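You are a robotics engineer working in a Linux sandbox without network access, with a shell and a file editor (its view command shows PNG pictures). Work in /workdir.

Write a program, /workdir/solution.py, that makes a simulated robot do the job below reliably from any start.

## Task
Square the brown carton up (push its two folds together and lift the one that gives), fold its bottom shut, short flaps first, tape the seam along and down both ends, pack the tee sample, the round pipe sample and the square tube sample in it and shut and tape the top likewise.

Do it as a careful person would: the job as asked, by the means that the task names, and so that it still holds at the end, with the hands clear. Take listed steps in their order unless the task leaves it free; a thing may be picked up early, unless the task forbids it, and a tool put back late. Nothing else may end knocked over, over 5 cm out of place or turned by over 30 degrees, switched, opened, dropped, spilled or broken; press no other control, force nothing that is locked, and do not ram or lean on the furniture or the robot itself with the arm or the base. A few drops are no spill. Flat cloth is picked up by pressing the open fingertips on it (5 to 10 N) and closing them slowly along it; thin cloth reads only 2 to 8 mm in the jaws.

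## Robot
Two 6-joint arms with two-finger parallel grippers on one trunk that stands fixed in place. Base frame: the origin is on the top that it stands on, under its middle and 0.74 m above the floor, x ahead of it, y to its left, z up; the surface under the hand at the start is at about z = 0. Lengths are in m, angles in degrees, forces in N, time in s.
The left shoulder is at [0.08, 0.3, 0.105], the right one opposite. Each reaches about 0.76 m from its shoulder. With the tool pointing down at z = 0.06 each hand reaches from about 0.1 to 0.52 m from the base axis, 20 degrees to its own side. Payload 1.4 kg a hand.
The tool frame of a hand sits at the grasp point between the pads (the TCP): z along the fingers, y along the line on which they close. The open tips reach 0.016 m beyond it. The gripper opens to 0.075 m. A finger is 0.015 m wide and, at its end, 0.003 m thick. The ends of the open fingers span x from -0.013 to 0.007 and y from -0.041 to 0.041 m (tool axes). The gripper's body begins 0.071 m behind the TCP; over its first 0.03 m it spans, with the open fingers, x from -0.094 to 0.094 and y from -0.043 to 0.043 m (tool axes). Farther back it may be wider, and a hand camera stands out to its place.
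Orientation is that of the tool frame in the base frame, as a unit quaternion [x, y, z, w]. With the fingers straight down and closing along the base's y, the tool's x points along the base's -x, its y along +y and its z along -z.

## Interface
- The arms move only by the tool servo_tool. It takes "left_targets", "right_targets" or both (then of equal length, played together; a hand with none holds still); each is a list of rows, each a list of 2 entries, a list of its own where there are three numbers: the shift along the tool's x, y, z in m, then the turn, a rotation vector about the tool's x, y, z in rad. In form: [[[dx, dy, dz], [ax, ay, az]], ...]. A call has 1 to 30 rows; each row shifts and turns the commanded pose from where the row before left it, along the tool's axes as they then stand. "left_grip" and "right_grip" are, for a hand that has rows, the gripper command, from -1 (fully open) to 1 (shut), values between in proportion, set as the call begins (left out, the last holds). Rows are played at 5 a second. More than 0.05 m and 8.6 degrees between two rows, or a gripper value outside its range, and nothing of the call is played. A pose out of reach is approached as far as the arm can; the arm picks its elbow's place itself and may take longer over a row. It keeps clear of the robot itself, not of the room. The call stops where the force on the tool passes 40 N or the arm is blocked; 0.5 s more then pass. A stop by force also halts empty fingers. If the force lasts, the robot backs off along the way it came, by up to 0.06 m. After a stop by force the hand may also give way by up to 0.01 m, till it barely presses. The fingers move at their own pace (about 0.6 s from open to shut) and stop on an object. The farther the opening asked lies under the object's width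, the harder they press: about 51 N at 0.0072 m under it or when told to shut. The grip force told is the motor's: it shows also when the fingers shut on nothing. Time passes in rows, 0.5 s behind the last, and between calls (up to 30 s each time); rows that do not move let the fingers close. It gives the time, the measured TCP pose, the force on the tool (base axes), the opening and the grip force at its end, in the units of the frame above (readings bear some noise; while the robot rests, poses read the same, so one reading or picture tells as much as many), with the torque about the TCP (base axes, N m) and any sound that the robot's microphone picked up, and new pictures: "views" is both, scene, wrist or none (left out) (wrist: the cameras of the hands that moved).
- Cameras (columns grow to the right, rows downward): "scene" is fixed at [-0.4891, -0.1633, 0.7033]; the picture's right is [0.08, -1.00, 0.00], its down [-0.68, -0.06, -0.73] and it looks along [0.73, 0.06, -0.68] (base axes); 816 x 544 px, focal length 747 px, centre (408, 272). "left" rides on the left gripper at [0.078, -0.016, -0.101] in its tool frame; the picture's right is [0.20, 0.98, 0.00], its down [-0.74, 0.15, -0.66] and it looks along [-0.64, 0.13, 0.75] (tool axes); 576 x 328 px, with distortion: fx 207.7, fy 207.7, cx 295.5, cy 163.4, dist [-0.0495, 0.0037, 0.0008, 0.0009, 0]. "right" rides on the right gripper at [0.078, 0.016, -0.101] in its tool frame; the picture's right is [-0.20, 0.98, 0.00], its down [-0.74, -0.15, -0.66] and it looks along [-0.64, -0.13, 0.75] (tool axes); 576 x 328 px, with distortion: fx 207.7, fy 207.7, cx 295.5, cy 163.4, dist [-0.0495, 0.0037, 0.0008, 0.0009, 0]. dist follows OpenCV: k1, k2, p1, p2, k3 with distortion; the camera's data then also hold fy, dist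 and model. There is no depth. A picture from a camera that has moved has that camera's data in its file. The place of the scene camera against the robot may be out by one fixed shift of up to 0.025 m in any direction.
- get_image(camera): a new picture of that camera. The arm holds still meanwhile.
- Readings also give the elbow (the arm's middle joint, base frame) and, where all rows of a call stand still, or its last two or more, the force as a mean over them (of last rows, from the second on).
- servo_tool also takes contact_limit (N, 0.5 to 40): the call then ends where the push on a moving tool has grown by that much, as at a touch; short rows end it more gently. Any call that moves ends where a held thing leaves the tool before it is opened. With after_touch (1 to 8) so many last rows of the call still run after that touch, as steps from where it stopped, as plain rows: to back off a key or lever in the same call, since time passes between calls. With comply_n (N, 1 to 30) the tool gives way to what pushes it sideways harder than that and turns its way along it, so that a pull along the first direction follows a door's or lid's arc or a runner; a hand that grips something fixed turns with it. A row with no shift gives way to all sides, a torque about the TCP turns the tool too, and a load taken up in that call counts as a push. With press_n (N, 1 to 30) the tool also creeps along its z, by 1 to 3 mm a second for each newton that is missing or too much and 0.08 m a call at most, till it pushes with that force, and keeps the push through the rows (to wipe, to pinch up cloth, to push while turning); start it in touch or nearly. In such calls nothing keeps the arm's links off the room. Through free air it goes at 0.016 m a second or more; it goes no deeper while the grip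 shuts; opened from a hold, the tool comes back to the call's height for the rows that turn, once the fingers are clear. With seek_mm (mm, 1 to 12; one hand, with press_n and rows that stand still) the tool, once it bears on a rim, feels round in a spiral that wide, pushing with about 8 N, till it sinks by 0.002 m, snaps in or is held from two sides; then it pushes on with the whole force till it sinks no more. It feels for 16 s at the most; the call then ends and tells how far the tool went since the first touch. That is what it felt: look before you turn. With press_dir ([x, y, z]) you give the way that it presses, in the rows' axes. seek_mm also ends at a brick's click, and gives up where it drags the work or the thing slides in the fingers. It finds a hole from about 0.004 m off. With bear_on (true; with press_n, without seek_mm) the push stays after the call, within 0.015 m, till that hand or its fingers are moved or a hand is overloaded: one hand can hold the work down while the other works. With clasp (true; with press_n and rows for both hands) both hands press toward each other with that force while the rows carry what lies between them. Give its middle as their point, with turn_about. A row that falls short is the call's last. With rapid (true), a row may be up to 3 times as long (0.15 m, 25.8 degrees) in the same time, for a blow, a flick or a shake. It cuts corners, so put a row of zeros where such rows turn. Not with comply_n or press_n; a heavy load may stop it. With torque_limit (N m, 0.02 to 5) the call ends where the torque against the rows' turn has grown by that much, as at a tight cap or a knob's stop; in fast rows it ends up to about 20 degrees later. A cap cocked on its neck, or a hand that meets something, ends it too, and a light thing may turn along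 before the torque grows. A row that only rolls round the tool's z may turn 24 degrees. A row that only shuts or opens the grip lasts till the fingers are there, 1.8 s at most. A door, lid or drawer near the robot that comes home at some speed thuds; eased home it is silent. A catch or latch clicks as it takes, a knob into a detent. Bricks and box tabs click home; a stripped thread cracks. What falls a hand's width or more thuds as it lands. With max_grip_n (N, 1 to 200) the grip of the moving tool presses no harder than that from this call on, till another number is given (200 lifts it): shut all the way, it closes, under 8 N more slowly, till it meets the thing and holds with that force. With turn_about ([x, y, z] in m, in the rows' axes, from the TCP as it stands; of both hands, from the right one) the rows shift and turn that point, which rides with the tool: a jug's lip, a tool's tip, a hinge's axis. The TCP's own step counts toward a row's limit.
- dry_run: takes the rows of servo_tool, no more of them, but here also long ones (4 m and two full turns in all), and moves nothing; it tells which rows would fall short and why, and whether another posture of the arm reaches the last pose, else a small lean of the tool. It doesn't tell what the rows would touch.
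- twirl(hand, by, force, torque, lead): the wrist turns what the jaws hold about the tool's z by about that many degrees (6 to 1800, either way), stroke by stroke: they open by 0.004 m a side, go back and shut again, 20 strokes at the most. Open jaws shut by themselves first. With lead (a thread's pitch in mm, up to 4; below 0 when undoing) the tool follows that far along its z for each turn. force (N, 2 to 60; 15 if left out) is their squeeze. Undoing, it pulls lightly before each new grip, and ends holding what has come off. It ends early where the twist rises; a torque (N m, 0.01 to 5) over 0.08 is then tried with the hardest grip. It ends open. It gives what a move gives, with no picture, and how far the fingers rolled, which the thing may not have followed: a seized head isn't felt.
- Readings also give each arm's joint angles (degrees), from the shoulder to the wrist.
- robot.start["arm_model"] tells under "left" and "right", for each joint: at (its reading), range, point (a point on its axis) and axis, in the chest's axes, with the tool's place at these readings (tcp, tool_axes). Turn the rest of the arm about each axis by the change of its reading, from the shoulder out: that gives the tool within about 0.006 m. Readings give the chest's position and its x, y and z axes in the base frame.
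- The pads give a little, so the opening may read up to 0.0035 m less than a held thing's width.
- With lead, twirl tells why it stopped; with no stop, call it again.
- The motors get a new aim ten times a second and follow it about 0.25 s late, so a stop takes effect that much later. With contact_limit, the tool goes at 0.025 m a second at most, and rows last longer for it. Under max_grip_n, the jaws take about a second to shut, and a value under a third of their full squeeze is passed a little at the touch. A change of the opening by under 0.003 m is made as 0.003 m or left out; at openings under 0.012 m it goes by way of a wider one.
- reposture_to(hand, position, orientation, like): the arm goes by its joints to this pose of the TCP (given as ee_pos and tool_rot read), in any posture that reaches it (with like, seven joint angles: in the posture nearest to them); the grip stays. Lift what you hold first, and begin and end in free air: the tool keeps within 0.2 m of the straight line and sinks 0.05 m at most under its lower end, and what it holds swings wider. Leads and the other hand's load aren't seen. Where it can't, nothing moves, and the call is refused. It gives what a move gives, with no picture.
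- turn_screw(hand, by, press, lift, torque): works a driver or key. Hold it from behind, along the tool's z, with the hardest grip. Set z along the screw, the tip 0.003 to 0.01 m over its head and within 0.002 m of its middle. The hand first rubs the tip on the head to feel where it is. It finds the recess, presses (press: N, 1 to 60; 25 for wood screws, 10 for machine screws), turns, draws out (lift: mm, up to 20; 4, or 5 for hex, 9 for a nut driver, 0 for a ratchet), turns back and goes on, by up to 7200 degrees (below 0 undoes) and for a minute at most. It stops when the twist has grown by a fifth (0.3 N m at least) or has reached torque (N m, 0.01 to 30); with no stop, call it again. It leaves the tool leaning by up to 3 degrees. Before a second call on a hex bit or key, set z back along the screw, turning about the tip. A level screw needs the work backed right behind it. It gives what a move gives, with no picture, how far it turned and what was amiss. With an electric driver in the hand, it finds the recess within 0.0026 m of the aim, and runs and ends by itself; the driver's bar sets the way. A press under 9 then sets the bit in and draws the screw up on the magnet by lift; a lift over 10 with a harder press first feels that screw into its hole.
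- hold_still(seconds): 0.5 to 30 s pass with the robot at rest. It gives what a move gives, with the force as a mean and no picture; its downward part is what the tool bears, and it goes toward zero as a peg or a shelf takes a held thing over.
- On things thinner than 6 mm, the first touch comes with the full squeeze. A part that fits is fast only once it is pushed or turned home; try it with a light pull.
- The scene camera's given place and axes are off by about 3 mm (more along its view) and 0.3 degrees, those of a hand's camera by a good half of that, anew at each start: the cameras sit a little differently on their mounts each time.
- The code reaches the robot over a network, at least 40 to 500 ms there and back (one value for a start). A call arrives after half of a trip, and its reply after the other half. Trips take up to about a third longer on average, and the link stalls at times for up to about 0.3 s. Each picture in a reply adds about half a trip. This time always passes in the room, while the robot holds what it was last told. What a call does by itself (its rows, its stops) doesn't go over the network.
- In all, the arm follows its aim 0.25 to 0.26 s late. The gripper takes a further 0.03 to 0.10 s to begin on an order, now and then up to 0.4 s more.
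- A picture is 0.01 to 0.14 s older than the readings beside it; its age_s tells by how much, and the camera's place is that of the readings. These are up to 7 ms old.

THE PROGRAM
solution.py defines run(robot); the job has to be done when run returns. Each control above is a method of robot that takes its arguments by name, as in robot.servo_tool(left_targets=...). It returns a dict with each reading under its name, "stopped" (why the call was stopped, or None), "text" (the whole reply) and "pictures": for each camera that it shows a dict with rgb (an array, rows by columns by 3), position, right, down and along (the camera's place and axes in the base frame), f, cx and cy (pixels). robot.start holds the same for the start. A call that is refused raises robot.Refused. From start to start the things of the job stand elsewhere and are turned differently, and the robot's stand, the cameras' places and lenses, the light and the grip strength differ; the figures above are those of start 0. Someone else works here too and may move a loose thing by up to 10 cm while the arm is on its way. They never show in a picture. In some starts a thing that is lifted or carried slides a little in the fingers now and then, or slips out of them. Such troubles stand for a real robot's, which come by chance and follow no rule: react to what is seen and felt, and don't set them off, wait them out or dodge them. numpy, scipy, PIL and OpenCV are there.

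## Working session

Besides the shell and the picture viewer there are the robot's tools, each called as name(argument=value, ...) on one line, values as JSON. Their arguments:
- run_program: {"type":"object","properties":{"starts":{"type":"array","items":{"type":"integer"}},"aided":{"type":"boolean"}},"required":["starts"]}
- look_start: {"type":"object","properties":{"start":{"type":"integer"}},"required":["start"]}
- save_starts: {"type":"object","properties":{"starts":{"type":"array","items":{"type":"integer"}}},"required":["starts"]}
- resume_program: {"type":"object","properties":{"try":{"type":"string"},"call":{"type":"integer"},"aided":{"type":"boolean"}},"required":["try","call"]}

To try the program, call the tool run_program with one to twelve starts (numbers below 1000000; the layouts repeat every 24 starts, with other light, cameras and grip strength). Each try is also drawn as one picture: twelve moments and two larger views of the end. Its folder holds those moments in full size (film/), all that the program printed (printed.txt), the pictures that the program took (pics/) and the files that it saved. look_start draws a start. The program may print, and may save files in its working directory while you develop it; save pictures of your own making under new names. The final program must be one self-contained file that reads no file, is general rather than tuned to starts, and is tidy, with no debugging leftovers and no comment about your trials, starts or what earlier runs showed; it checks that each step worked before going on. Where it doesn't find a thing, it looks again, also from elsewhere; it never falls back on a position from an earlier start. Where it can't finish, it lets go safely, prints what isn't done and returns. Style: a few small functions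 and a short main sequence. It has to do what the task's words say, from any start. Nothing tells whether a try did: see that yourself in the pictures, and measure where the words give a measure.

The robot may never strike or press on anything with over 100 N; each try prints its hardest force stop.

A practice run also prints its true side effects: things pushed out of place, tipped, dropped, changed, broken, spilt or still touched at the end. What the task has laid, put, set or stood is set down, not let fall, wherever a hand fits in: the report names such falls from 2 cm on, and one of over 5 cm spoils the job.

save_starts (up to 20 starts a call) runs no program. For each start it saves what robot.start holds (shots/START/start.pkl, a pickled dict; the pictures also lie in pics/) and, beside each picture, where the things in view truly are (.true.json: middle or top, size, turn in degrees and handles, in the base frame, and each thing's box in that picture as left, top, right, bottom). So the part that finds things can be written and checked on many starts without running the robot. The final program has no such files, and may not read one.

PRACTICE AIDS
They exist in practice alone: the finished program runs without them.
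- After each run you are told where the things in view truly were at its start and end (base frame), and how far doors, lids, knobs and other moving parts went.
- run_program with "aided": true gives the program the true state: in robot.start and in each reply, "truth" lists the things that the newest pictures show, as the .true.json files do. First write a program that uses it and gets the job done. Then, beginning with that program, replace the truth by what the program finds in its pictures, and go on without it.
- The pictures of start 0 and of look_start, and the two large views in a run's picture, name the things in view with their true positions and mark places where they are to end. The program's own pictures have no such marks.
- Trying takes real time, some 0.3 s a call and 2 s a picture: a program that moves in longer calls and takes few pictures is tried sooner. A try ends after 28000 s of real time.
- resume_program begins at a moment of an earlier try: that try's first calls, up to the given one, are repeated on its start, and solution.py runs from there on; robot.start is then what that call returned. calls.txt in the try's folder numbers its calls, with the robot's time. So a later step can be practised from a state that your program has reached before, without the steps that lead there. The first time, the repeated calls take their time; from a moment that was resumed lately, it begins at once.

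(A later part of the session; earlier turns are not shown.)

```bash
cd /workdir && ls && cat src/a_geo.py
```

```text
dev
mk.sh
old
pics
runs
shots
solution.py
src
start0
viz
"""Square a flat carton up, shut and tape its bottom, pack three samples, shut and tape its top."""
import cv2
import numpy as np
from scipy.spatial.transform import Rotation

rad, deg, norm = np.radians, np.degrees, np.linalg.norm


class Trouble(Exception):
    """A step did not work."""


# ---------------------------------------------------------------- geometry (m, degrees, 4x4 poses)

def V(*a):
    return np.array(a, float)


def unit(v):
    return np.asarray(v, float) / norm(v)


def wrap(a, period=360):
    return (a + period / 2) % period - period / 2


def turn(axis, angle):
    i, j = (axis + 1) % 3, (axis + 2) % 3
    M = np.zeros(np.shape(angle) + (3, 3))
    M[..., axis, axis] = 1
    M[..., i, i] = M[..., j, j] = np.cos(rad(angle))
    M[..., j, i] = np.sin(rad(angle))
    M[..., i, j] = -M[..., j, i]
    return M


def rx(a):
    return turn(0, a)


def ry(a):
    return turn(1, a)


def rz(a):
    return turn(2, a)


def rot(v):
    return Rotation.from_rotvec(v).as_matrix()


def rotvec(M):
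    return Rotation.from_matrix(M).as_rotvec()


def T(p=(0, 0, 0), axes=np.eye(3)):
    M = np.zeros(np.shape(axes)[:-2] + (4, 4))
    M[..., :3, :3], M[..., :3, 3], M[..., 3, 3] = axes, p, 1
    return M


def inv(M):
    return np.linalg.inv(M)


def xf(M, P):
    """Points P, given in the frame (or frames) M, in the outer frame."""
    P = np.asarray(P, float)
    return P @ np.swapaxes(M[..., :3, :3], -1, -2) + (M[..., None, :3, 3] if P.ndim > 1 else M[..., :3, 3])


def shift(M, *d):
    return T(M[:3, 3] + V(*d), M[:3, :3])


def frame(z, x):
    z = unit(z)
    x = unit(np.asarray(x, float) - z * (z @ np.asarray(x, float)))
    return np.stack([x, np.cross(z, x), z], 1)


def flat(x, y, yaw, z=0):
    return T((x, y, z), rz(yaw))


def yaw_of(M):
    return deg(np.arctan2(M[1, 0], M[0, 0]))


def down(yaw=0):
    """Axes of a tool that points down, with its -x toward yaw."""
    return rz(yaw) @ np.diag([-1., 1, -1])


def lerp(A, B, t):
    return T(A[:3, 3] + (B[:3, 3] - A[:3, 3]) * t, A[:3, :3] @ rot(rotvec(A[:3, :3].T @ B[:3, :3]) * t))


def dist(A, B):
    return norm(A[:3, 3] - B[:3, 3]), deg(norm(rotvec(A[:3, :3].T @ B[:3, :3])))


def line(A, B, step=.03, angle=7):
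    d, a = dist(A, B)
    n = max(1, int(np.ceil(max(d / step, a / angle))))
    return [lerp(A, B, (i + 1) / n) for i in range(n)]


def to_segment(P, A, B):
    d = (B - A)[..., None, :]
    P = P - A[..., None, :]
    t = np.clip((P * d).sum(-1) / (d * d).sum(-1), 0, 1)
    return norm(P - t[..., None] * d, axis=-1)


def solid(M, normals, offsets):
    """A convex obstacle: its outward normals and their offsets."""
    N = np.asarray(normals, float) @ M[:3, :3].T
    return N, np.asarray(offsets, float) + N @ M[:3, 3]


def box(M, lo, hi):
    return solid(M, np.vstack([np.eye(3), -np.eye(3)]), np.r_[hi, -np.asarray(lo)])


def outside(P, radii, solids):
    """How far the balls P stay outside the solids."""
    gaps = [((P @ N.T - d).max(-1) - radii).min(-1) for N, d in solids]
    return np.min(gaps + [np.ones(P.shape[:-2])], 0)


# ---------------------------------------------------------------- the arms

L, R = 'left', 'right'
OTHER = {L: R, R: L}
BASE = {L: V(.06, .3, .105), R: V(.06, -.3, .105)}
LO = {L: V(-173, -88, 2, -88, -88, -118), R: V(-148, -88, 2, -88, -88, -118)}
HI = {L: V(148, 118, 175, 88, 88, 118), R: V(173, 118, 175, 88, 88, 118)}
UPPER, FORE, BEND, LINK = .264, np.hypot(.245, .06), deg(np.arctan2(.06, .245)), .074
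FLANGE, REACH = ry(90), V(.044, 0, .1663)
SLACK = V(.42, .45, .9, .95, .75, .85)          # how far friction leaves each joint behind its aim
STIFF = V(80, 80, 80, 10, 10, 10)               # N m per rad
LEAD = V(3, 3, 3, 12, 12, 6)                    # the most by which a joint's aim is corrected
END = V(.002, 0, .016)                          # the end of the shut fingers
TIP = T(-END)
Z = V(0, 0, 1)


def chain(h, q):
    """Tool pose and shoulder, elbow and the two wrist points, for one or many sets of joint angles."""
    q1, q2, q3, q4, q5, q6 = np.moveaxis(q, -1, 0)
    A = rz(q1)
    B = A @ ry(q2 + q3 + q4 - 90)
    s = BASE[h] + A[..., 0] * .02
    e = s + (A @ ry(q2))[..., 2] * UPPER
    w = e + (A @ ry(q2 + q3 - BEND))[..., 2] * FORE
    c = w + B[..., 0] * LINK
    axes = B @ rz(-q5) @ rx(q6) @ FLANGE
    return T(c + axes @ REACH, axes), s, e, w, c


def fk(h, q):
    return chain(h, np.asarray(q, float))[0]


def ik(h, M):
    """Joint angles for one or many tool poses, and how far they stay within the limits."""
    M = np.asarray(M)
    c = M[..., :3, 3] - M[..., :3, :3] @ REACH - BASE[h]
    q1 = deg(np.arctan2(c[..., 1], c[..., 0]))
    X = rz(-q1) @ M[..., :3, :3] @ FLANGE.T
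    q5 = -deg(np.arcsin(np.clip(X[..., 1, 0], -1, 1)))
    pitch = wrap(deg(np.arctan2(-X[..., 2, 0], X[..., 0, 0])) - 60) + 60
    X = rz(q5) @ ry(-pitch) @ X
    out = np.hypot(c[..., 0], c[..., 1]) - .02 - LINK * np.cos(rad(pitch))
    up = c[..., 2] + LINK * np.sin(rad(pitch))
    span = np.hypot(out, up)
    g = np.arccos(np.clip((span ** 2 - UPPER ** 2 - FORE ** 2) / (2 * UPPER * FORE), -1, 1))
    q2 = deg(np.arctan2(out, up) - np.arctan2(FORE * np.sin(g), UPPER + FORE * np.cos(g)))
    q3 = deg(g) + BEND
    q = np.stack([q1, q2, q3, pitch + 90 - q2 - q3, q5, deg(np.arctan2(X[..., 2, 1], X[..., 1, 1]))], -1)
    return q, np.minimum(np.minimum(q - LO[h], HI[h] - q).min(-1), (UPPER + FORE - span) * 1000)


def jacobian(h, q):
    M, s, e, w, c = chain(h, q)
    side = rz(q[0])[:, 1]
    axes = np.array([Z, side, side, side, np.cross(side, unit(c - w)), M[:3, 2]])
    return np.hstack([np.cross(axes, M[:3, 3] - [BASE[h], s, e, w, c, c]), axes]).T


def joint_line(h, a, b):
    """Tool poses along a straight line of the joints."""
    probe = fk(h, np.linspace(a, b, 21))
    n = 20 * max(max(d / .04, t / 7.5) for d, t in map(dist, probe, probe[1:]))
    return list(fk(h, np.linspace(a, b, int(n) + 3))[1:])


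def hand_balls(h, gap):
    g, k = gap / 2, .016 if h == R else -.016
    half = [(0, g, .004, .011), (-.018, g + .005, -.04, .026), (-.06, .025, -.074, .035)]
    return np.array(half + [(x, -y, z, r) for x, y, z, r in half]
                    + [(.08, k, -.11, .024), (.03, 0, -.1, .02), (-.044, 0, -.14, .04)])


def arm_balls(h, q, hand):
    """Centres and radii of balls that fill the hand (first) and the arm, with shoulder and elbow."""
    M, s, e, w, c = chain(h, q)
    links = [c, w] + [e + (w - e) * t for t in np.arange(0, 1, .17)] + [s + (e - s) * t for t in (.2, .45, .7)]
    P = np.concatenate([xf(M, hand[:, :3]), np.stack(links, -2)], -2)
    return P, np.r_[hand[:, 3], .042, .042, [.035] * 9], s, e


def off_stand(P, radii):
    """How far balls stay from the camera post and from the feet of the arms, for each of these."""
    parts = {'foot': ((0, 0, 0), (0, 0, .055), .048), 'pole': ((0, 0, .1), (-.195, 0, .6), .02),
             L: ((.06, .3, 0), (.06, .3, .09), .065), R: ((.06, -.3, 0), (.06, -.3, .09), .065)}
    return {k: to_segment(P, V(*a), V(*b)) - r - radii for k, (a, b, r) in parts.items()}
```

```bash
cd /workdir && cat src/b_bot.py && cat dev/harness.py && cat dev/up.py && cat dev/p22.py
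```

```text
class Bot:
    """Moves the two soft arms, allowing for their friction and for the forces that they are to exert."""

    def __init__(self, robot):
        self.robot, self.now = robot, robot.start
        self.sent = {h: self.pose(h) for h in BASE}      # as commanded
        self.goal = {h: self.pose(h) for h in BASE}      # as meant
        self.side = {h: np.zeros(6) for h in BASE}       # which way each joint went last
        self.bias = {h: np.zeros(6) for h in BASE}
        self.push = {h: [] for h in BASE}                # (force, its point in the tool frame)
        self.load = {h: np.zeros((0, 4)) for h in BASE}  # balls that fill what the hand holds
        self.solids = {}

    def call(self, control, **args):
        try:
            reply = getattr(self.robot, control)(**args)
        except self.robot.Refused as why:
            raise Trouble(f'refused: {why}')
        if control != 'get_image':
            self.now = reply
        return reply

    def look(self, camera):
        return self.call('get_image', camera=camera)['pictures'][camera]

    def pose(self, h):
        return T(self.now[h + '_ee_pos'], Rotation.from_quat(self.now[h + '_tool_rot']).as_matrix())

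    def gap(self, h):
        return self.now[h + '_finger_gap']

    def aims(self, h, path):
        """What to command so that the hand follows the path and exerts its push."""
        joints, margin = ik(h, [self.goal[h]] + path)
        if margin[1:].min() < 0:
            raise Trouble(f'the {h} hand cannot reach there')
        aims = []
        for M, before, q in zip(path, joints, joints[1:]):
            self.side[h] = np.clip(self.side[h] + (q - before) / .2, -1, 1)
            wrench = sum((np.r_[F, np.cross(M[:3, :3] @ p, F)] for F, p in self.push[h]), np.zeros(6))
            lead = SLACK * self.side[h] + self.bias[h] + deg(jacobian(h, q).T @ wrench / STIFF)
            aims.append(fk(h, np.clip(q + lead, LO[h], HI[h])))
        self.goal[h] = path[-1]
        return aims

    def play(self, paths, grips=(), **options):
        """Plays a list of poses for one hand or both."""
        n = max(map(len, paths.values()))
        aims = {h: self.aims(h, list(p) + [p[-1]] * (n - len(p))) for h, p in paths.items()}
        poses = {h: [self.sent[h]] for h in paths}
        for i in range(n):
            k = max(len(line(poses[h][-1], aims[h][i], .048, 8.3)) for h in paths)
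            for h, done in poses.items():
                done += [lerp(done[-1], aims[h][i], (j + 1) / k) for j in range(k)]
        for i in range(0, len(poses[h]) - 1, 30):
            args = {h + '_grip': g for h, g in dict(grips).items()}
            for h, all_poses in poses.items():
                part = np.array(all_poses[i:i + 31])
                args[h + '_targets'] = [[D[:3, 3].tolist(), rotvec(D[:3, :3]).tolist()]
                                        for D in inv(part[:-1]) @ part[1:]]
                self.sent[h] = part[-1]
            reply = self.call('servo_tool', **args, **options)
            if reply['stopped'] or 'approached as far' in reply['text']:
                raise Trouble(f"stopped: {reply['stopped']}")

    def move(self, h, goal, step=.03, wait=0, grip=None, **options):
        self.play({h: line(self.goal[h], goal, step) + [goal] * wait}, {} if grip is None else {h: grip}, **options)

    def nudge(self, h, d, step=.03, **options):
        self.move(h, shift(self.goal[h], *d), step, **options)

    def hold(self, rows=3):
        """Both hands stay, with whatever push they have been given."""
        self.play({h: [self.goal[h]] * rows for h in BASE})

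    def grip(self, h, value, **options):
        self.move(h, self.goal[h], wait=3, grip=value, **options)

    def press(self, h, force, at=END):
        self.push[h] = [(V(*force), at)] if any(force) else []
        self.move(h, self.goal[h], wait=2)

    def settle(self, h, tries=3):
        """Takes out what is left between the goal and the reading."""
        for _ in range(tries):
            d, a = dist(self.pose(h), self.goal[h])
            if d < .0012 and a < 1:
                return
            error = ik(h, self.goal[h])[0] - ik(h, self.pose(h))[0]
            off = abs(error) > .12
            self.side[h][off] = np.sign(error[off])
            self.bias[h][off] += .8 * error[off]
            self.move(h, self.goal[h])

    def steer(self, paths, grips=(), **options):
        """Plays the paths against some load, and makes up in later moves for what the hands trail."""
        self.play(paths, grips, **options)
        for h in paths:
            error = ik(h, self.goal[h])[0] - ik(h, self.pose(h))[0]
            self.bias[h] = np.clip(self.bias[h] + .7 * error, -LEAD, LEAD)

    def relax(self, *hands):
        for h in hands:
            self.push[h], self.bias[h] = [], np.zeros(6)

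    def touch(self, h, goal, early=.012, far=.02):
        """Creeps to the goal and on until something holds the hand back; gives the pose there."""
        way = unit(goal[:3, 3] - self.goal[h][:3, 3])
        self.move(h, shift(goal, *(-way * early)), .008)
        least = np.inf
        for _ in range(int((early + far) / .004) + 1):
            lag = (self.goal[h] - self.pose(h))[:3, 3] @ way
            least = min(least, lag)
            if lag - least > .005:
                break
            self.nudge(h, way * .004, .002)
        return self.pose(h)

    def balls(self, h, q, gap=None):
        return arm_balls(h, q, np.vstack([hand_balls(h, self.gap(h) if gap is None else gap), self.load[h]]))

    def room(self, h, q, skip=(), gap=None):
        """How much room the arm has, at one or many sets of joint angles."""
        P, r, s, e = self.balls(h, q, gap)
        stand = off_stand(P, r)
        own = np.minimum(stand.pop(h), to_segment(P, s, e) - .039 - r)[..., :9]
        gaps = [g.min(-1) for g in stand.values()] + [own.min(-1) - .005]
        gaps.append(outside(P, r, [v for k, v in self.solids.items() if k not in skip]))
        if 'table' not in skip:
            gaps.append((P[..., 2] - r).min(-1) + .008)
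        if 'arm' not in skip:
            Q, t, _, _ = self.balls(OTHER[h], ik(OTHER[h], self.goal[OTHER[h]])[0])
            gaps.append((norm(P[..., None, :] - Q, axis=-1) - r[:, None] - t).min((-1, -2)))
        return np.min(gaps, 0)

    def fit(self, h, poses, skip=(), gap=None):
        """How well the arm fits at these tool poses: above 0 where it does."""
        q, margin = ik(h, poses)
        return np.minimum(margin / 300, self.room(h, q, skip, gap))

    def route(self, h, a, z):
        """Joint angles to pass on a free way from a to z."""
        ends = [(self.room(h, q), fk(h, q)[:3, 3]) for q in (a, z)]

        def free(u, v, need):
            q = np.linspace(u, v, 30)
            M, _, _, _, c = chain(h, q)
            for room, p in ends:
                need = np.minimum(need, room - .003 + .2 * norm(M[..., :3, 3] - p, axis=-1))
            outward = ((c - BASE[h]) * rz(q[..., 0])[..., 0]).sum(-1)
            return ((self.room(h, q) > need) & (outward > .06) & (q[..., 2] > 20)).all(0)

        if free(a, z, .03):
            return [z]
        rng, weight = np.random.default_rng(0), V(1.5, 1.5, 1, .6, .5, .4)
        for need, spread in ((.035, .8), (.03, 1.3), (.022, 1), (.015, 1.5), (.008, 1)):
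            via = a + (z - a) * rng.choice([0, .3, .5, .7, 1], (1500, 1))
            via += (rng.normal(size=via.shape) * 22 + V(0, -12, -6, 0, 0, 0)) * spread * rng.uniform(.2, 1, (1500, 1))
            via = np.clip(via, LO[h] + 5, HI[h] - 5)
            via = via[self.room(h, via) > need][:250]
            first, last = via[free(via * 0 + a, via, need)], via[free(via, via * 0 + z, need)]
            u, v = np.repeat(first, len(last), 0), np.tile(last, (len(first), 1))
            cost = sum(norm(d * weight, axis=-1) for d in (u - a, v - u, z - v))
            for batch in np.array_split(np.argsort(cost)[:600], 6) if len(cost) > 5 else ():
                good = batch[free(u[batch], v[batch], need)]
                if len(good):
                    return [u[good[0]], v[good[0]], z]
        raise Trouble(f'no free way for the {h} hand')

    def travel(self, h, goal, grip=None, **options):
        """Goes to the goal by a way that keeps clear of everything known."""
        a, (z, margin) = ik(h, self.goal[h])[0], ik(h, goal)
        if margin < 0:
            raise Trouble(f'the {h} hand cannot reach there')
        way = [a] + self.route(h, a, z)
        self.bias[h] *= 0
        path = [M for u, v in zip(way, way[1:]) for M in joint_line(h, u, v)]
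        self.play({h: path}, {} if grip is None else {h: grip}, **options)


# ---- development harness (not part of the final program)
import pickle,time,base64,zlib,traceback
np.set_printoptions(precision=4,suppress=True,linewidth=200)
def I(v): return '('+','.join(str(int(round(x))) for x in v)+')'
class Dev(Bot):
    def __init__(s,robot,state=None):
        Bot.__init__(s,robot);s.n=0;s.truth={};s.log=[];s.mem={}
        if state:
            if 'cmd' in state: state.update(sent=state.pop('cmd'),solids=state.pop('world'))
            state.pop('r',0);state.pop('now',0);s.__dict__.update(state)
        s.note(s.now);s.t0=time.time()
    def note(s,r):
        s.truth_now={t['name']:t for t in r.get('truth',[]) or []};s.truth.update(s.truth_now)
    def keep(s):
        d={k:v for k,v in s.__dict__.items() if k not in('robot','log','now','truth_now','t0') and not k.startswith('_')}
        d['r']={k:v for k,v in s.now.items() if k not in('pictures','truth','text')};s.log.append(('',pickle.loads(pickle.dumps(d))))
    def call(s,control,**a):
        if s.n: s.keep()
        r=Bot.call(s,control,**a);s.n+=1;s.note(r)
        msg=[l for l in r.get('text','').split('\n') if 'out of reach' in l or 'stopped' in l or 'sound' in l or 'heard' in l]
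        if msg: print(f'   >>#{s.n}',[l[:40]+'..'+l[-110:] if len(l)>160 else l for l in msg])
        s.keep();return r
    def play(s,paths,grips=(),**o):
        for h,p in paths.items():
            q,m=ik(h,p)
            if m.min()<0: print('! reach',h,I(q[m.argmin()]),round(m.min(),1),int(m.argmin()),len(p))
            c=s.room(h,q,skip=[k for k in s.solids if k!='leaflet']+['table','arm']).min()
            if c<0: print(f'! room #{s.n}',h,round(c,3))
        Bot.play(s,paths,grips,**o)
        if len(paths)==2:
            c=s.room(L,ik(L,s.goal[L])[0],skip=list(s.solids)+['table'])
            if c<0: print(f'! arms #{s.n}',round(c,3))
    def force(s,h): return np.array(s.now.get(h+'_mean force',s.now[h+'_wrist_force']))
    def say(s,tag,*hs):
        print(f'#{s.n} {tag} t{s.now["time"]:.0f}',*[f'|{h[0]} p{I(s.pose(h)[:3,3]*1000)} e{I((s.pose(h)-s.goal[h])[:3,3]*1000)} a{I(deg(rotvec(s.pose(h)[:3,:3]@s.goal[h][:3,:3].T)))} F{I(s.force(h))} g{s.gap(h)*1000:.0f}' for h in hs],carton_state(s))
def part(b,n): return b.truth_now.get(('brown carton '+n).strip())
def W(b):
    for k in('left','right','back'):
        t=part(b,k+' wall')
        if t: return 180-t['now'] if k=='back' else t['now']
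    return 90
def cpose(b):
    """true pose of the carton: origin mid of the walls, x to the right wall, y to the top, z to the back wall"""
    w=rad(W(b));s=V(np.cos(w),0,np.sin(w));n=V(s[2],0,-s[0])
    Q={'left wall':(V(-.11,0,0)-n*.002,n),'right wall':(V(.11,0,0)+n*.002,-n),'back wall':(s*.075+V(0,0,.002),V(0,0,-1)),'':(-s*.075-V(0,0,.002),V(0,0,1))};P={k:v[0] for k,v in Q.items()}
    for w,(p,n) in Q.items():
        w=w.split(' ')[0] or 'front'
        for e,k in(('top',1),('bottom',-1)):
            t=part(b,f'{w} {e} flap')
            if t: a=rad(t['now']);P[f'{w} {e} flap']=p+n*.0375*np.sin(a)+V(0,k*(.05+.0375*np.cos(a)),0)
    K=[k for k in P if part(b,k)]
    if len(K)<3: return None
    A=np.array([P[k] for k in K],float);B=np.array([part(b,k)['centre'] for k in K])
    r=Rotation.align_vectors(B-B.mean(0),A-A.mean(0))[0].as_matrix();return T(B.mean(0)-r@A.mean(0),r)
def carton_state(b):
    if 'MOCK' in globals(): return ''
    g=lambda n:(f"{part(b,n)['now']:.0f}" if part(b,n) else '?');o=f'W{W(b):.1f}'
    for e in('bottom','top'): o+=' '+e[0].upper()+'/'.join(g(f'{w} {e} flap') for w in('left','right','front','back'))
    M=cpose(b)
    if M is not None: o+=f" C{I(M[:3,3]*1000)}{I(Rotation.from_matrix(M[:3,:3]).as_euler('ZYX',degrees=True))}"
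    return o
def thing(b,n): t=b.truth[n];return flat(*t['centre'][:2],t['yaw'])
def tent(M): return solid(M,[[1,0,0],[-1,0,0],[0,0,1],[0,-.94,.342],[0,.94,.342]],(.21,.21,.265,.093,.093))
def see_world(b):
    if 'leaflet' in b.truth: b.solids['leaflet']=tent(thing(b,'leaflet'))
    if 'red tape gun' in b.truth and not len(b.load[R]): b.solids['gun']=box(thing(b,'red tape gun'),(-.154,-.063,0),(.154,.063,.058))
def run(robot):
    b=Dev(robot,pickle.loads(zlib.decompress(base64.b64decode(STATE))) if 'STATE' in globals() else None)
    try: see_world(b);job(b)
    except Trouble as e: print('TROUBLE',e,[f'{f.name}:{f.lineno}' for f in traceback.extract_tb(e.__traceback__)][1:-1])
    except Exception: print(traceback.format_exc())
    b.keep();pickle.dump(b.log,open('log.pkl','wb'));print('END call',b.n);print('\n'+' '*2500)
def stand(b,G):
    if 'MOCK' in globals(): return G
    M=cpose(b);w=rad(W(b));return flat(*M[:2,3],yaw_of(M))
def skew(b): return 0 if 'MOCK' in globals() else 1/np.tan(rad(W(b)))
def flap(S,o,a,H=.177,rho=.05,along=0):
    """point on the outer face of the flap whose wall faces o, and the way to push"""
    o=V(*o,0);e=.11 if o[0] else .077;n=o*np.cos(rad(a))+Z*np.sin(rad(a));t=Z*np.cos(rad(a))-o*np.sin(rad(a))
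    return xf(S,o*e+Z*(H-.004*abs(o[0]))+t*rho+n*.004+np.cross(Z,o)*along),-S[:3,:3]@n
def pointing(head,pitch,roll): return rz(head)@ry(pitch)@rx(roll)@FLANGE
def best(b,h,p,heads,pitches,rolls,prefer=0,**kw):
    G=np.array(np.meshgrid(heads,pitches,rolls)).reshape(3,-1);M=T(p,pointing(*G))@TIP
    k=np.minimum(b.fit(h,M,**kw),.025)+prefer*G[1]/1e4;i=k.argmax();print(h,'best',I(G[:,i]),round(k[i]-prefer*G[1,i]/1e4,3),I(ik(h,M[i])[0]));return M[i,:3,:3]
SAG={L:V(0,0,.009),R:V(0,0,.002)}
def job(b):
    b.look('scene');S=stand(b,flat(.332,-.241,-53));y=yaw_of(S);b.solids={k:v for k,v in b.solids.items() if k!='carton'};b.push={L:[],R:[]}
    O={L:(-1,0),R:(1,0)};u=S[:3,0]
    def at(h,a,d=0,rho=.056):
        p,n=flap(S,O[h],a,rho=rho);return T(p-n*d+SAG[h],pointing(y,np.interp(a,(0,60,110,150),(0,35,46,54)),0) if h==L else pointing(-5,70,-100))@TIP
    def arc(h,A,F,**kw):
        for a0,a1 in zip(A,A[1:]):
            b.push[h]=[(flap(S,O[h],min(a1,115))[1]*F*min(1,.2+a1/60),END)]
            back=-b.push[h][0][0]@u*u
            o=OTHER[h];b.push[o]=[(back*(a1<90)*(1 if h==R else .4)+hold[o],END)]
            b.steer({h:[at(h,a) for a in np.linspace(a0,a1,int(abs(a1-a0)/5)+2)[1:]],o:[b.goal[o]]},**kw);b.say(str(a1),h)
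    hold={L:0,R:0}
    wall=lambda d,z:T(xf(S,(-.114-d,0,z))+SAG[L],pointing(y,0,0))@TIP
    b.move(L,shift(b.goal[L],0,0,.05))
    b.solids['carton']=box(S,(-.12,-.08,0),(.12,.08,.252))
    b.travel(L,wall(.025,.16),grip=-1);b.travel(R,at(R,0,.05),grip=1);b.settle(L);b.settle(R);b.say('pre',L,R)
    b.play({L:line(b.goal[L],wall(0,.16),.01),R:line(b.goal[R],at(R,0,.015),.01)})
    arc(R,(0,15,30,45,60,78,95),6);b.look('scene')
    b.relax(L);b.play({L:line(b.goal[L],wall(.025,.16))+line(wall(.025,.16),wall(.025,.28))+line(wall(.025,.28),wall(-.018,.28))},{L:-.3})
    b.goal[L]=b.touch(L,wall(-.018,.257));b.say('top',L);hold[L]=V(0,0,-5)
    arc(R,(95,112,129,146),7);b.hold(28);b.hold(12);b.say('held',R)
    b.relax(R);b.move(R,at(R,90,.015),.008);b.say('rest',R)
    rim=lambda z:T(xf(S,(.093,0,z)),pointing(-5,70,-60))@TIP
    b.move(R,rim(.205));b.settle(R);b.goal[R]=b.touch(R,rim(.18));hold[R]=V(0,0,-8);b.press(R,hold[R]);b.say('rim',R)
    b.relax(L);b.play({L:line(b.goal[L],wall(-.018,.28))+line(wall(-.018,.28),wall(.025,.28))+line(wall(.025,.28),at(L,0,.02))},{L:.4},views='scene')
    S=stand(b,S);b.settle(L);b.move(L,at(L,0),.01)
    arc(L,(0,15,30,45,60,78,95,112,129,146),6.5);b.hold(28);b.hold(12);b.say('held',L);b.look('scene')
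    b.relax(L);b.move(L,at(L,90,.015),.008);b.relax(R)
    b.play({h:line(b.goal[h],shift(b.goal[h],0,0,.03)) for h in O},views='scene');b.say('rel')
```

resume_program(try="045_start12", call=121, aided=true)

```text
start 12: the program ran to its end; ended at 322 s after 57 calls; force stops 0; side effects: none; picture: runs/048_start12/film.png
truly, at the start (base frame, m): tee sample middle [0.763, -0.298, 0.018], turned 95.0 degrees; brown carton inside top [0.145, -0.155, 0.079], turned -72.0 degrees; round pipe sample middle [0.749, -0.124, 0.019], turned 77.0 degrees; square tube sample middle [0.68, -0.454, 0.015], turned -110.0 degrees; brown carton back top flap middle [0.318, -0.257, 0.011], turned to 0.0 degrees (shut 90.0, open 0.0); brown carton back wall middle [0.233, -0.284, 0.011], turned to 178.0 degrees (shut 90.0, open 0.0); red tape gun middle [0.471, -0.48, 0.029], turned 50.0 degrees; leaflet middle [0.466, 0.017, 0.133], turned -43.0 degrees; brown carton front top flap middle [0.273, -0.114, 0.002], turned to 0.0 degrees (shut 90.0, open 0.0); brown carton back bottom flap middle [0.149, -0.311, 0.011], turned to 0.0 degrees (shut 90.0, open 0.0); brown carton left top flap middle [0.258, -0.082, 0.008], turned to 0.0 degrees (shut 90.0, open 0.0); brown carton left wall middle [0.177, -0.108, 0.008], turned to 2.0 degrees (shut 90.0, open 0.0); brown carton front bottom flap middle [0.103, -0.168, 0.002], turned to 0.0 degrees (shut 90.0, open 0.0); brown carton left bottom flap middle [0.096, -0.133, 0.008], turned to 0.0 degrees (shut 90.0, open 0.0)
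truly, at the end (base frame, m): brown carton middle [0.322, -0.349, 0.127], turned -50.0 degrees; tee sample middle [0.763, -0.298, 0.018], turned 95.0 degrees; brown carton inside top [0.381, -0.299, 0.171], turned -50.0 degrees; round pipe sample middle [0.749, -0.124, 0.019], turned 77.0 degrees; square tube sample middle [0.68, -0.454, 0.015], turned -110.0 degrees; brown carton left bottom flap middle [0.311, -0.217, 0.211], turned to 1.5 degrees (shut 90.0, open 0.0); brown carton front bottom flap middle [0.323, -0.348, 0.215], turned to 1.4 degrees (shut 90.0, open 0.0); brown carton right bottom flap middle [0.432, -0.356, 0.174], turned to 88.6 degrees (shut 90.0, open 0.0); brown carton back bottom flap middle [0.444, -0.253, 0.215], turned to -1.4 degrees (shut 90.0, open 0.0); brown carton back wall middle [0.443, -0.254, 0.127], turned to 92.6 degrees (shut 90.0, open 0.0); brown carton left wall middle [0.31, -0.216, 0.127], turned to 87.4 degrees (shut 90.0, open 0.0); brown carton right wall middle [0.455, -0.387, 0.127], turned to 87.4 degrees (shut 90.0, open 0.0); brown carton front top flap middle [0.322, -0.348, 0.038], turned to 0.5 degrees (shut 90.0, open 0.0); brown carton back top flap middle [0.443, -0.254, 0.038], turned to 0.5 degrees (shut 90.0, open 0.0); brown carton left top flap middle [0.311, -0.217, 0.042], turned to 1.2 degrees (shut 90.0, open 0.0); red tape gun middle [0.471, -0.48, 0.029], turned 50.0 degrees
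truly, parts that move: brown carton back top flap turns from 90 (shut) to 0 (open) degrees: 0 at the start, 0 to 1.8 on the way, 0.5 at the end; brown carton back wall turns from 90 (shut) to 0 (open) degrees: 178 at the start, 90.9 to 178 on the way, 92.6 at the end; brown carton front top flap turns from 90 (shut) to 0 (open) degrees: 0 at the start, -0.1 to 1.3 on the way, 0.5 at the end; brown carton back bottom flap turns from 90 (shut) to 0 (open) degrees: 0 at the start, -2.5 to 0 on the way, -1.4 at the end; brown carton left top flap turns from 90 (shut) to 0 (open) degrees: 0 at the start, 0 to 1.3 on the way, 1.2 at the end; brown carton left wall turns from 90 (shut) to 0 (open) degrees: 2 at the start, 2 to 89.1 on the way, 87.4 at the end; brown carton front bottom flap turns from 90 (shut) to 0 (open) degrees: 0 at the start, 0 to 1.7 on the way, 1.4 at the end; brown carton left bottom flap turns from 90 (shut) to 0 (open) degrees: 0 at the start, 0 to 6.3 on the way, 1.5 at the end
```

```bash
cd /workdir && W=190 python3 dev/last.py s 2 .7; cat dev/last.py
```

```text
/workdir/runs/048_start12
#129 pre t248 |l p(239,-116,171) e(-1,0,0) a(0,0,0) F(0,0,3) g75 |r p(425,-370,247) e(0,0,1) a(0,0,0) F(7,-2,6) g0 W84.5 B0/-0/0/-1 T1/-0/1/2 C(332,-241,127)(-53,0,-90)
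#131 15 t250 |r p(392,-319,247) e(6,-1,2) a(0,-2,-1) F(10,-4,6) g0 W87.6 B0/29/0/-1 T1/-0/1/1 C(332,-241,131)(-52,-2,-90)
#132 30 t252 |r p(377,-305,237) e(-1,2,-3) a(1,1,0) F(8,-4,5) g0 W88.6 B0/46/0/-1 T1/-0/1/1 C(331,-244,134)(-53,-4,-90)
#133 45 t253 |r p(363,-292,229) e(-8,5,-3) a(1,2,1) F(6,-2,6) g0 W89.1 B0/56/0/-1 T1/0/1/1 C(331,-243,127)(-54,0,-90)
#134 60 t255 |r p(357,-288,216) e(-8,1,-5) a(0,2,0) F(6,-1,8) g0 W89.1 B0/69/0/-1 T1/0/1/1 C(331,-243,126)(-54,0,-90)
#135 78 t256 |r p(355,-285,202) e(-6,-2,-4) a(0,2,0) F(5,-1,7) g0 W89.1 B0/82/0/-1 T1/0/1/1 C(331,-243,127)(-54,0,-90)
#136 95 t257 |r p(356,-285,187) e(-3,-4,-2) a(-1,1,-1) F(4,-1,7) g0 W88.7 B0/95/0/-1 T1/0/1/1 C(333,-244,127)(-54,0,-90)
#144 top t266 |l p(268,-150,272) e(0,0,0) a(0,0,0) F(0,0,5) g49 W88.4 B1/?/0/-1 T1/0/0/1 C(333,-244,127)(-53,0,-90)
#145 112 t268 |r p(360,-290,174) e(0,-6,1) a(-2,0,-1) F(2,4,7) g0 W88.4 B1/?/0/-1 T1/0/0/1 C(334,-244,127)(-53,0,-90)
#146 129 t269 |r p(366,-294,160) e(1,-4,2) a(-1,-1,0) F(0,3,6) g0 W87.9 B1/?/0/-1 T1/0/0/2 C(335,-243,127)(-53,0,-90)
#147 146 t271 |r p(373,-299,151) e(1,-1,5) a(-1,-1,0) F(-3,4,8) g0 W87.3 B1/?/1/-1 T1/0/0/2 C(336,-242,127)(-52,0,-90)
#149 held t280 |r p(375,-302,148) e(3,-3,3) a(0,-1,0) F(-4,3,7) g0 W87.3 B1/?/2/-1 T1/0/-0/2 C(336,-242,127)(-52,0,-90)
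#150 rest t282 |r p(359,-281,206) e(0,0,-3) a(0,0,0) F(-3,-3,-6) g0 W87.5 B1/?/2/-1 T1/0/-0/2 C(336,-243,127)(-52,0,-90)
#159 rim t292 |r p(385,-313,191) e(-1,1,-2) a(0,0,0) F(0,2,7) g0 W87.5 B1/?/1/-1 T1/0/-0/2 C(336,-243,127)(-52,0,-90)
#165 15 t299 |l p(262,-156,244) e(2,1,2) a(-1,-1,1) F(-4,8,-2) g23 W87.6 B6/105/1/-2 T1/0/0/0 C(340,-252,127)(-51,0,-90)
#166 30 t300 |l p(272,-165,224) e(2,3,-15) a(2,1,0) F(-5,9,-4) g23 W87.4 B2/101/1/-2 T1/0/0/0 C(350,-266,127)(-51,0,-90)
#167 45 t302 |l p(278,-176,217) e(0,2,-16) a(3,1,0) F(-4,9,-5) g23 W87.4 B2/99/1/-2 T1/0/0/0 C(357,-276,127)(-50,0,-90)
#168 60 t303 |l p(283,-184,210) e(-2,3,-14) a(2,1,0) F(-5,10,-6) g23 W87.4 B2/98/1/-1 T1/0/0/0 C(363,-281,127)(-50,0,-90)
#169 78 t305 |l p(284,-185,196) e(-7,8,-13) a(3,2,0) F(-6,12,-6) g23 W87.4 B2/97/1/-1 T1/0/0/0 C(365,-282,127)(-50,0,-90)
#170 95 t306 |l p(284,-189,192) e(-8,7,-1) a(2,1,-1) F(-4,13,-5) g23 W87.4 B2/96/1/-1 T1/0/0/0 C(367,-281,127)(-50,0,-90)
#171 112 t307 |l p(286,-189,175) e(-6,5,-2) a(2,1,0) F(-6,9,-4) g23 W87.4 B3/95/1/-1 T1/0/0/0 C(375,-290,127)(-50,0,-90)
#172 129 t309 |l p(286,-189,166) e(-1,0,3) a(0,0,0) F(-5,10,-4) g23 W87.4 B2/95/1/-1 T1/0/0/0 C(380,-298,127)(-50,0,-90)
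#173 146 t310 |l p(281,-186,161) e(1,-5,9) a(-2,0,0) F(0,-1,4) g23 W87.4 B4/89/1/-1 T1/0/0/0 C(380,-298,127)(-51,0,-90)
#175 held t319 |l p(277,-176,138) e(-3,5,-13) a(2,1,0) F(0,0,2) g23 W87.4 B2/89/1/-1 T1/0/0/0 C(381,-299,127)(-50,0,-90)
#178 rel t322 W87.4 B2/89/1/-1 T1/?/0/0 C(383,-301,126)(-49,0,-90)
END call 178
import sys;sys.path.insert(0,'/workdir/dev')
from tools import *
d=sorted(glob.glob('/workdir/runs/*_start*'))[-int(os.environ.get('K',1))];print(d)
for l in open(d+'/printed.txt'):
    if l.strip(): print(l.rstrip()[:int(os.environ.get('W',260))])
cams=sys.argv[1] if len(sys.argv)>1 else 's'
n=int(sys.argv[2]) if len(sys.argv)>2 else 3;sc=float(sys.argv[3]) if len(sys.argv)>3 else .6
ims=[]
for f in sorted(glob.glob(d+'/pics/*.png')):
    b=os.path.basename(f)
    if b.split('_')[1][0] in cams and not b.startswith('000'):
        im=cv2.imread(f)
        if 's' in cams and im.shape[0]<400: im=cv2.resize(im,(816,465))
        im=(255*(im/255.)**.8).astype(np.uint8);cv2.putText(im,b[:-4],(5,25),0,.8,(0,255,255),2);ims.append(im)
if len(sys.argv)>4: ims=eval('ims['+sys.argv[4]+']')
tile(ims or [np.zeros((8,8,3),np.uint8)],n,scale=sc)
```

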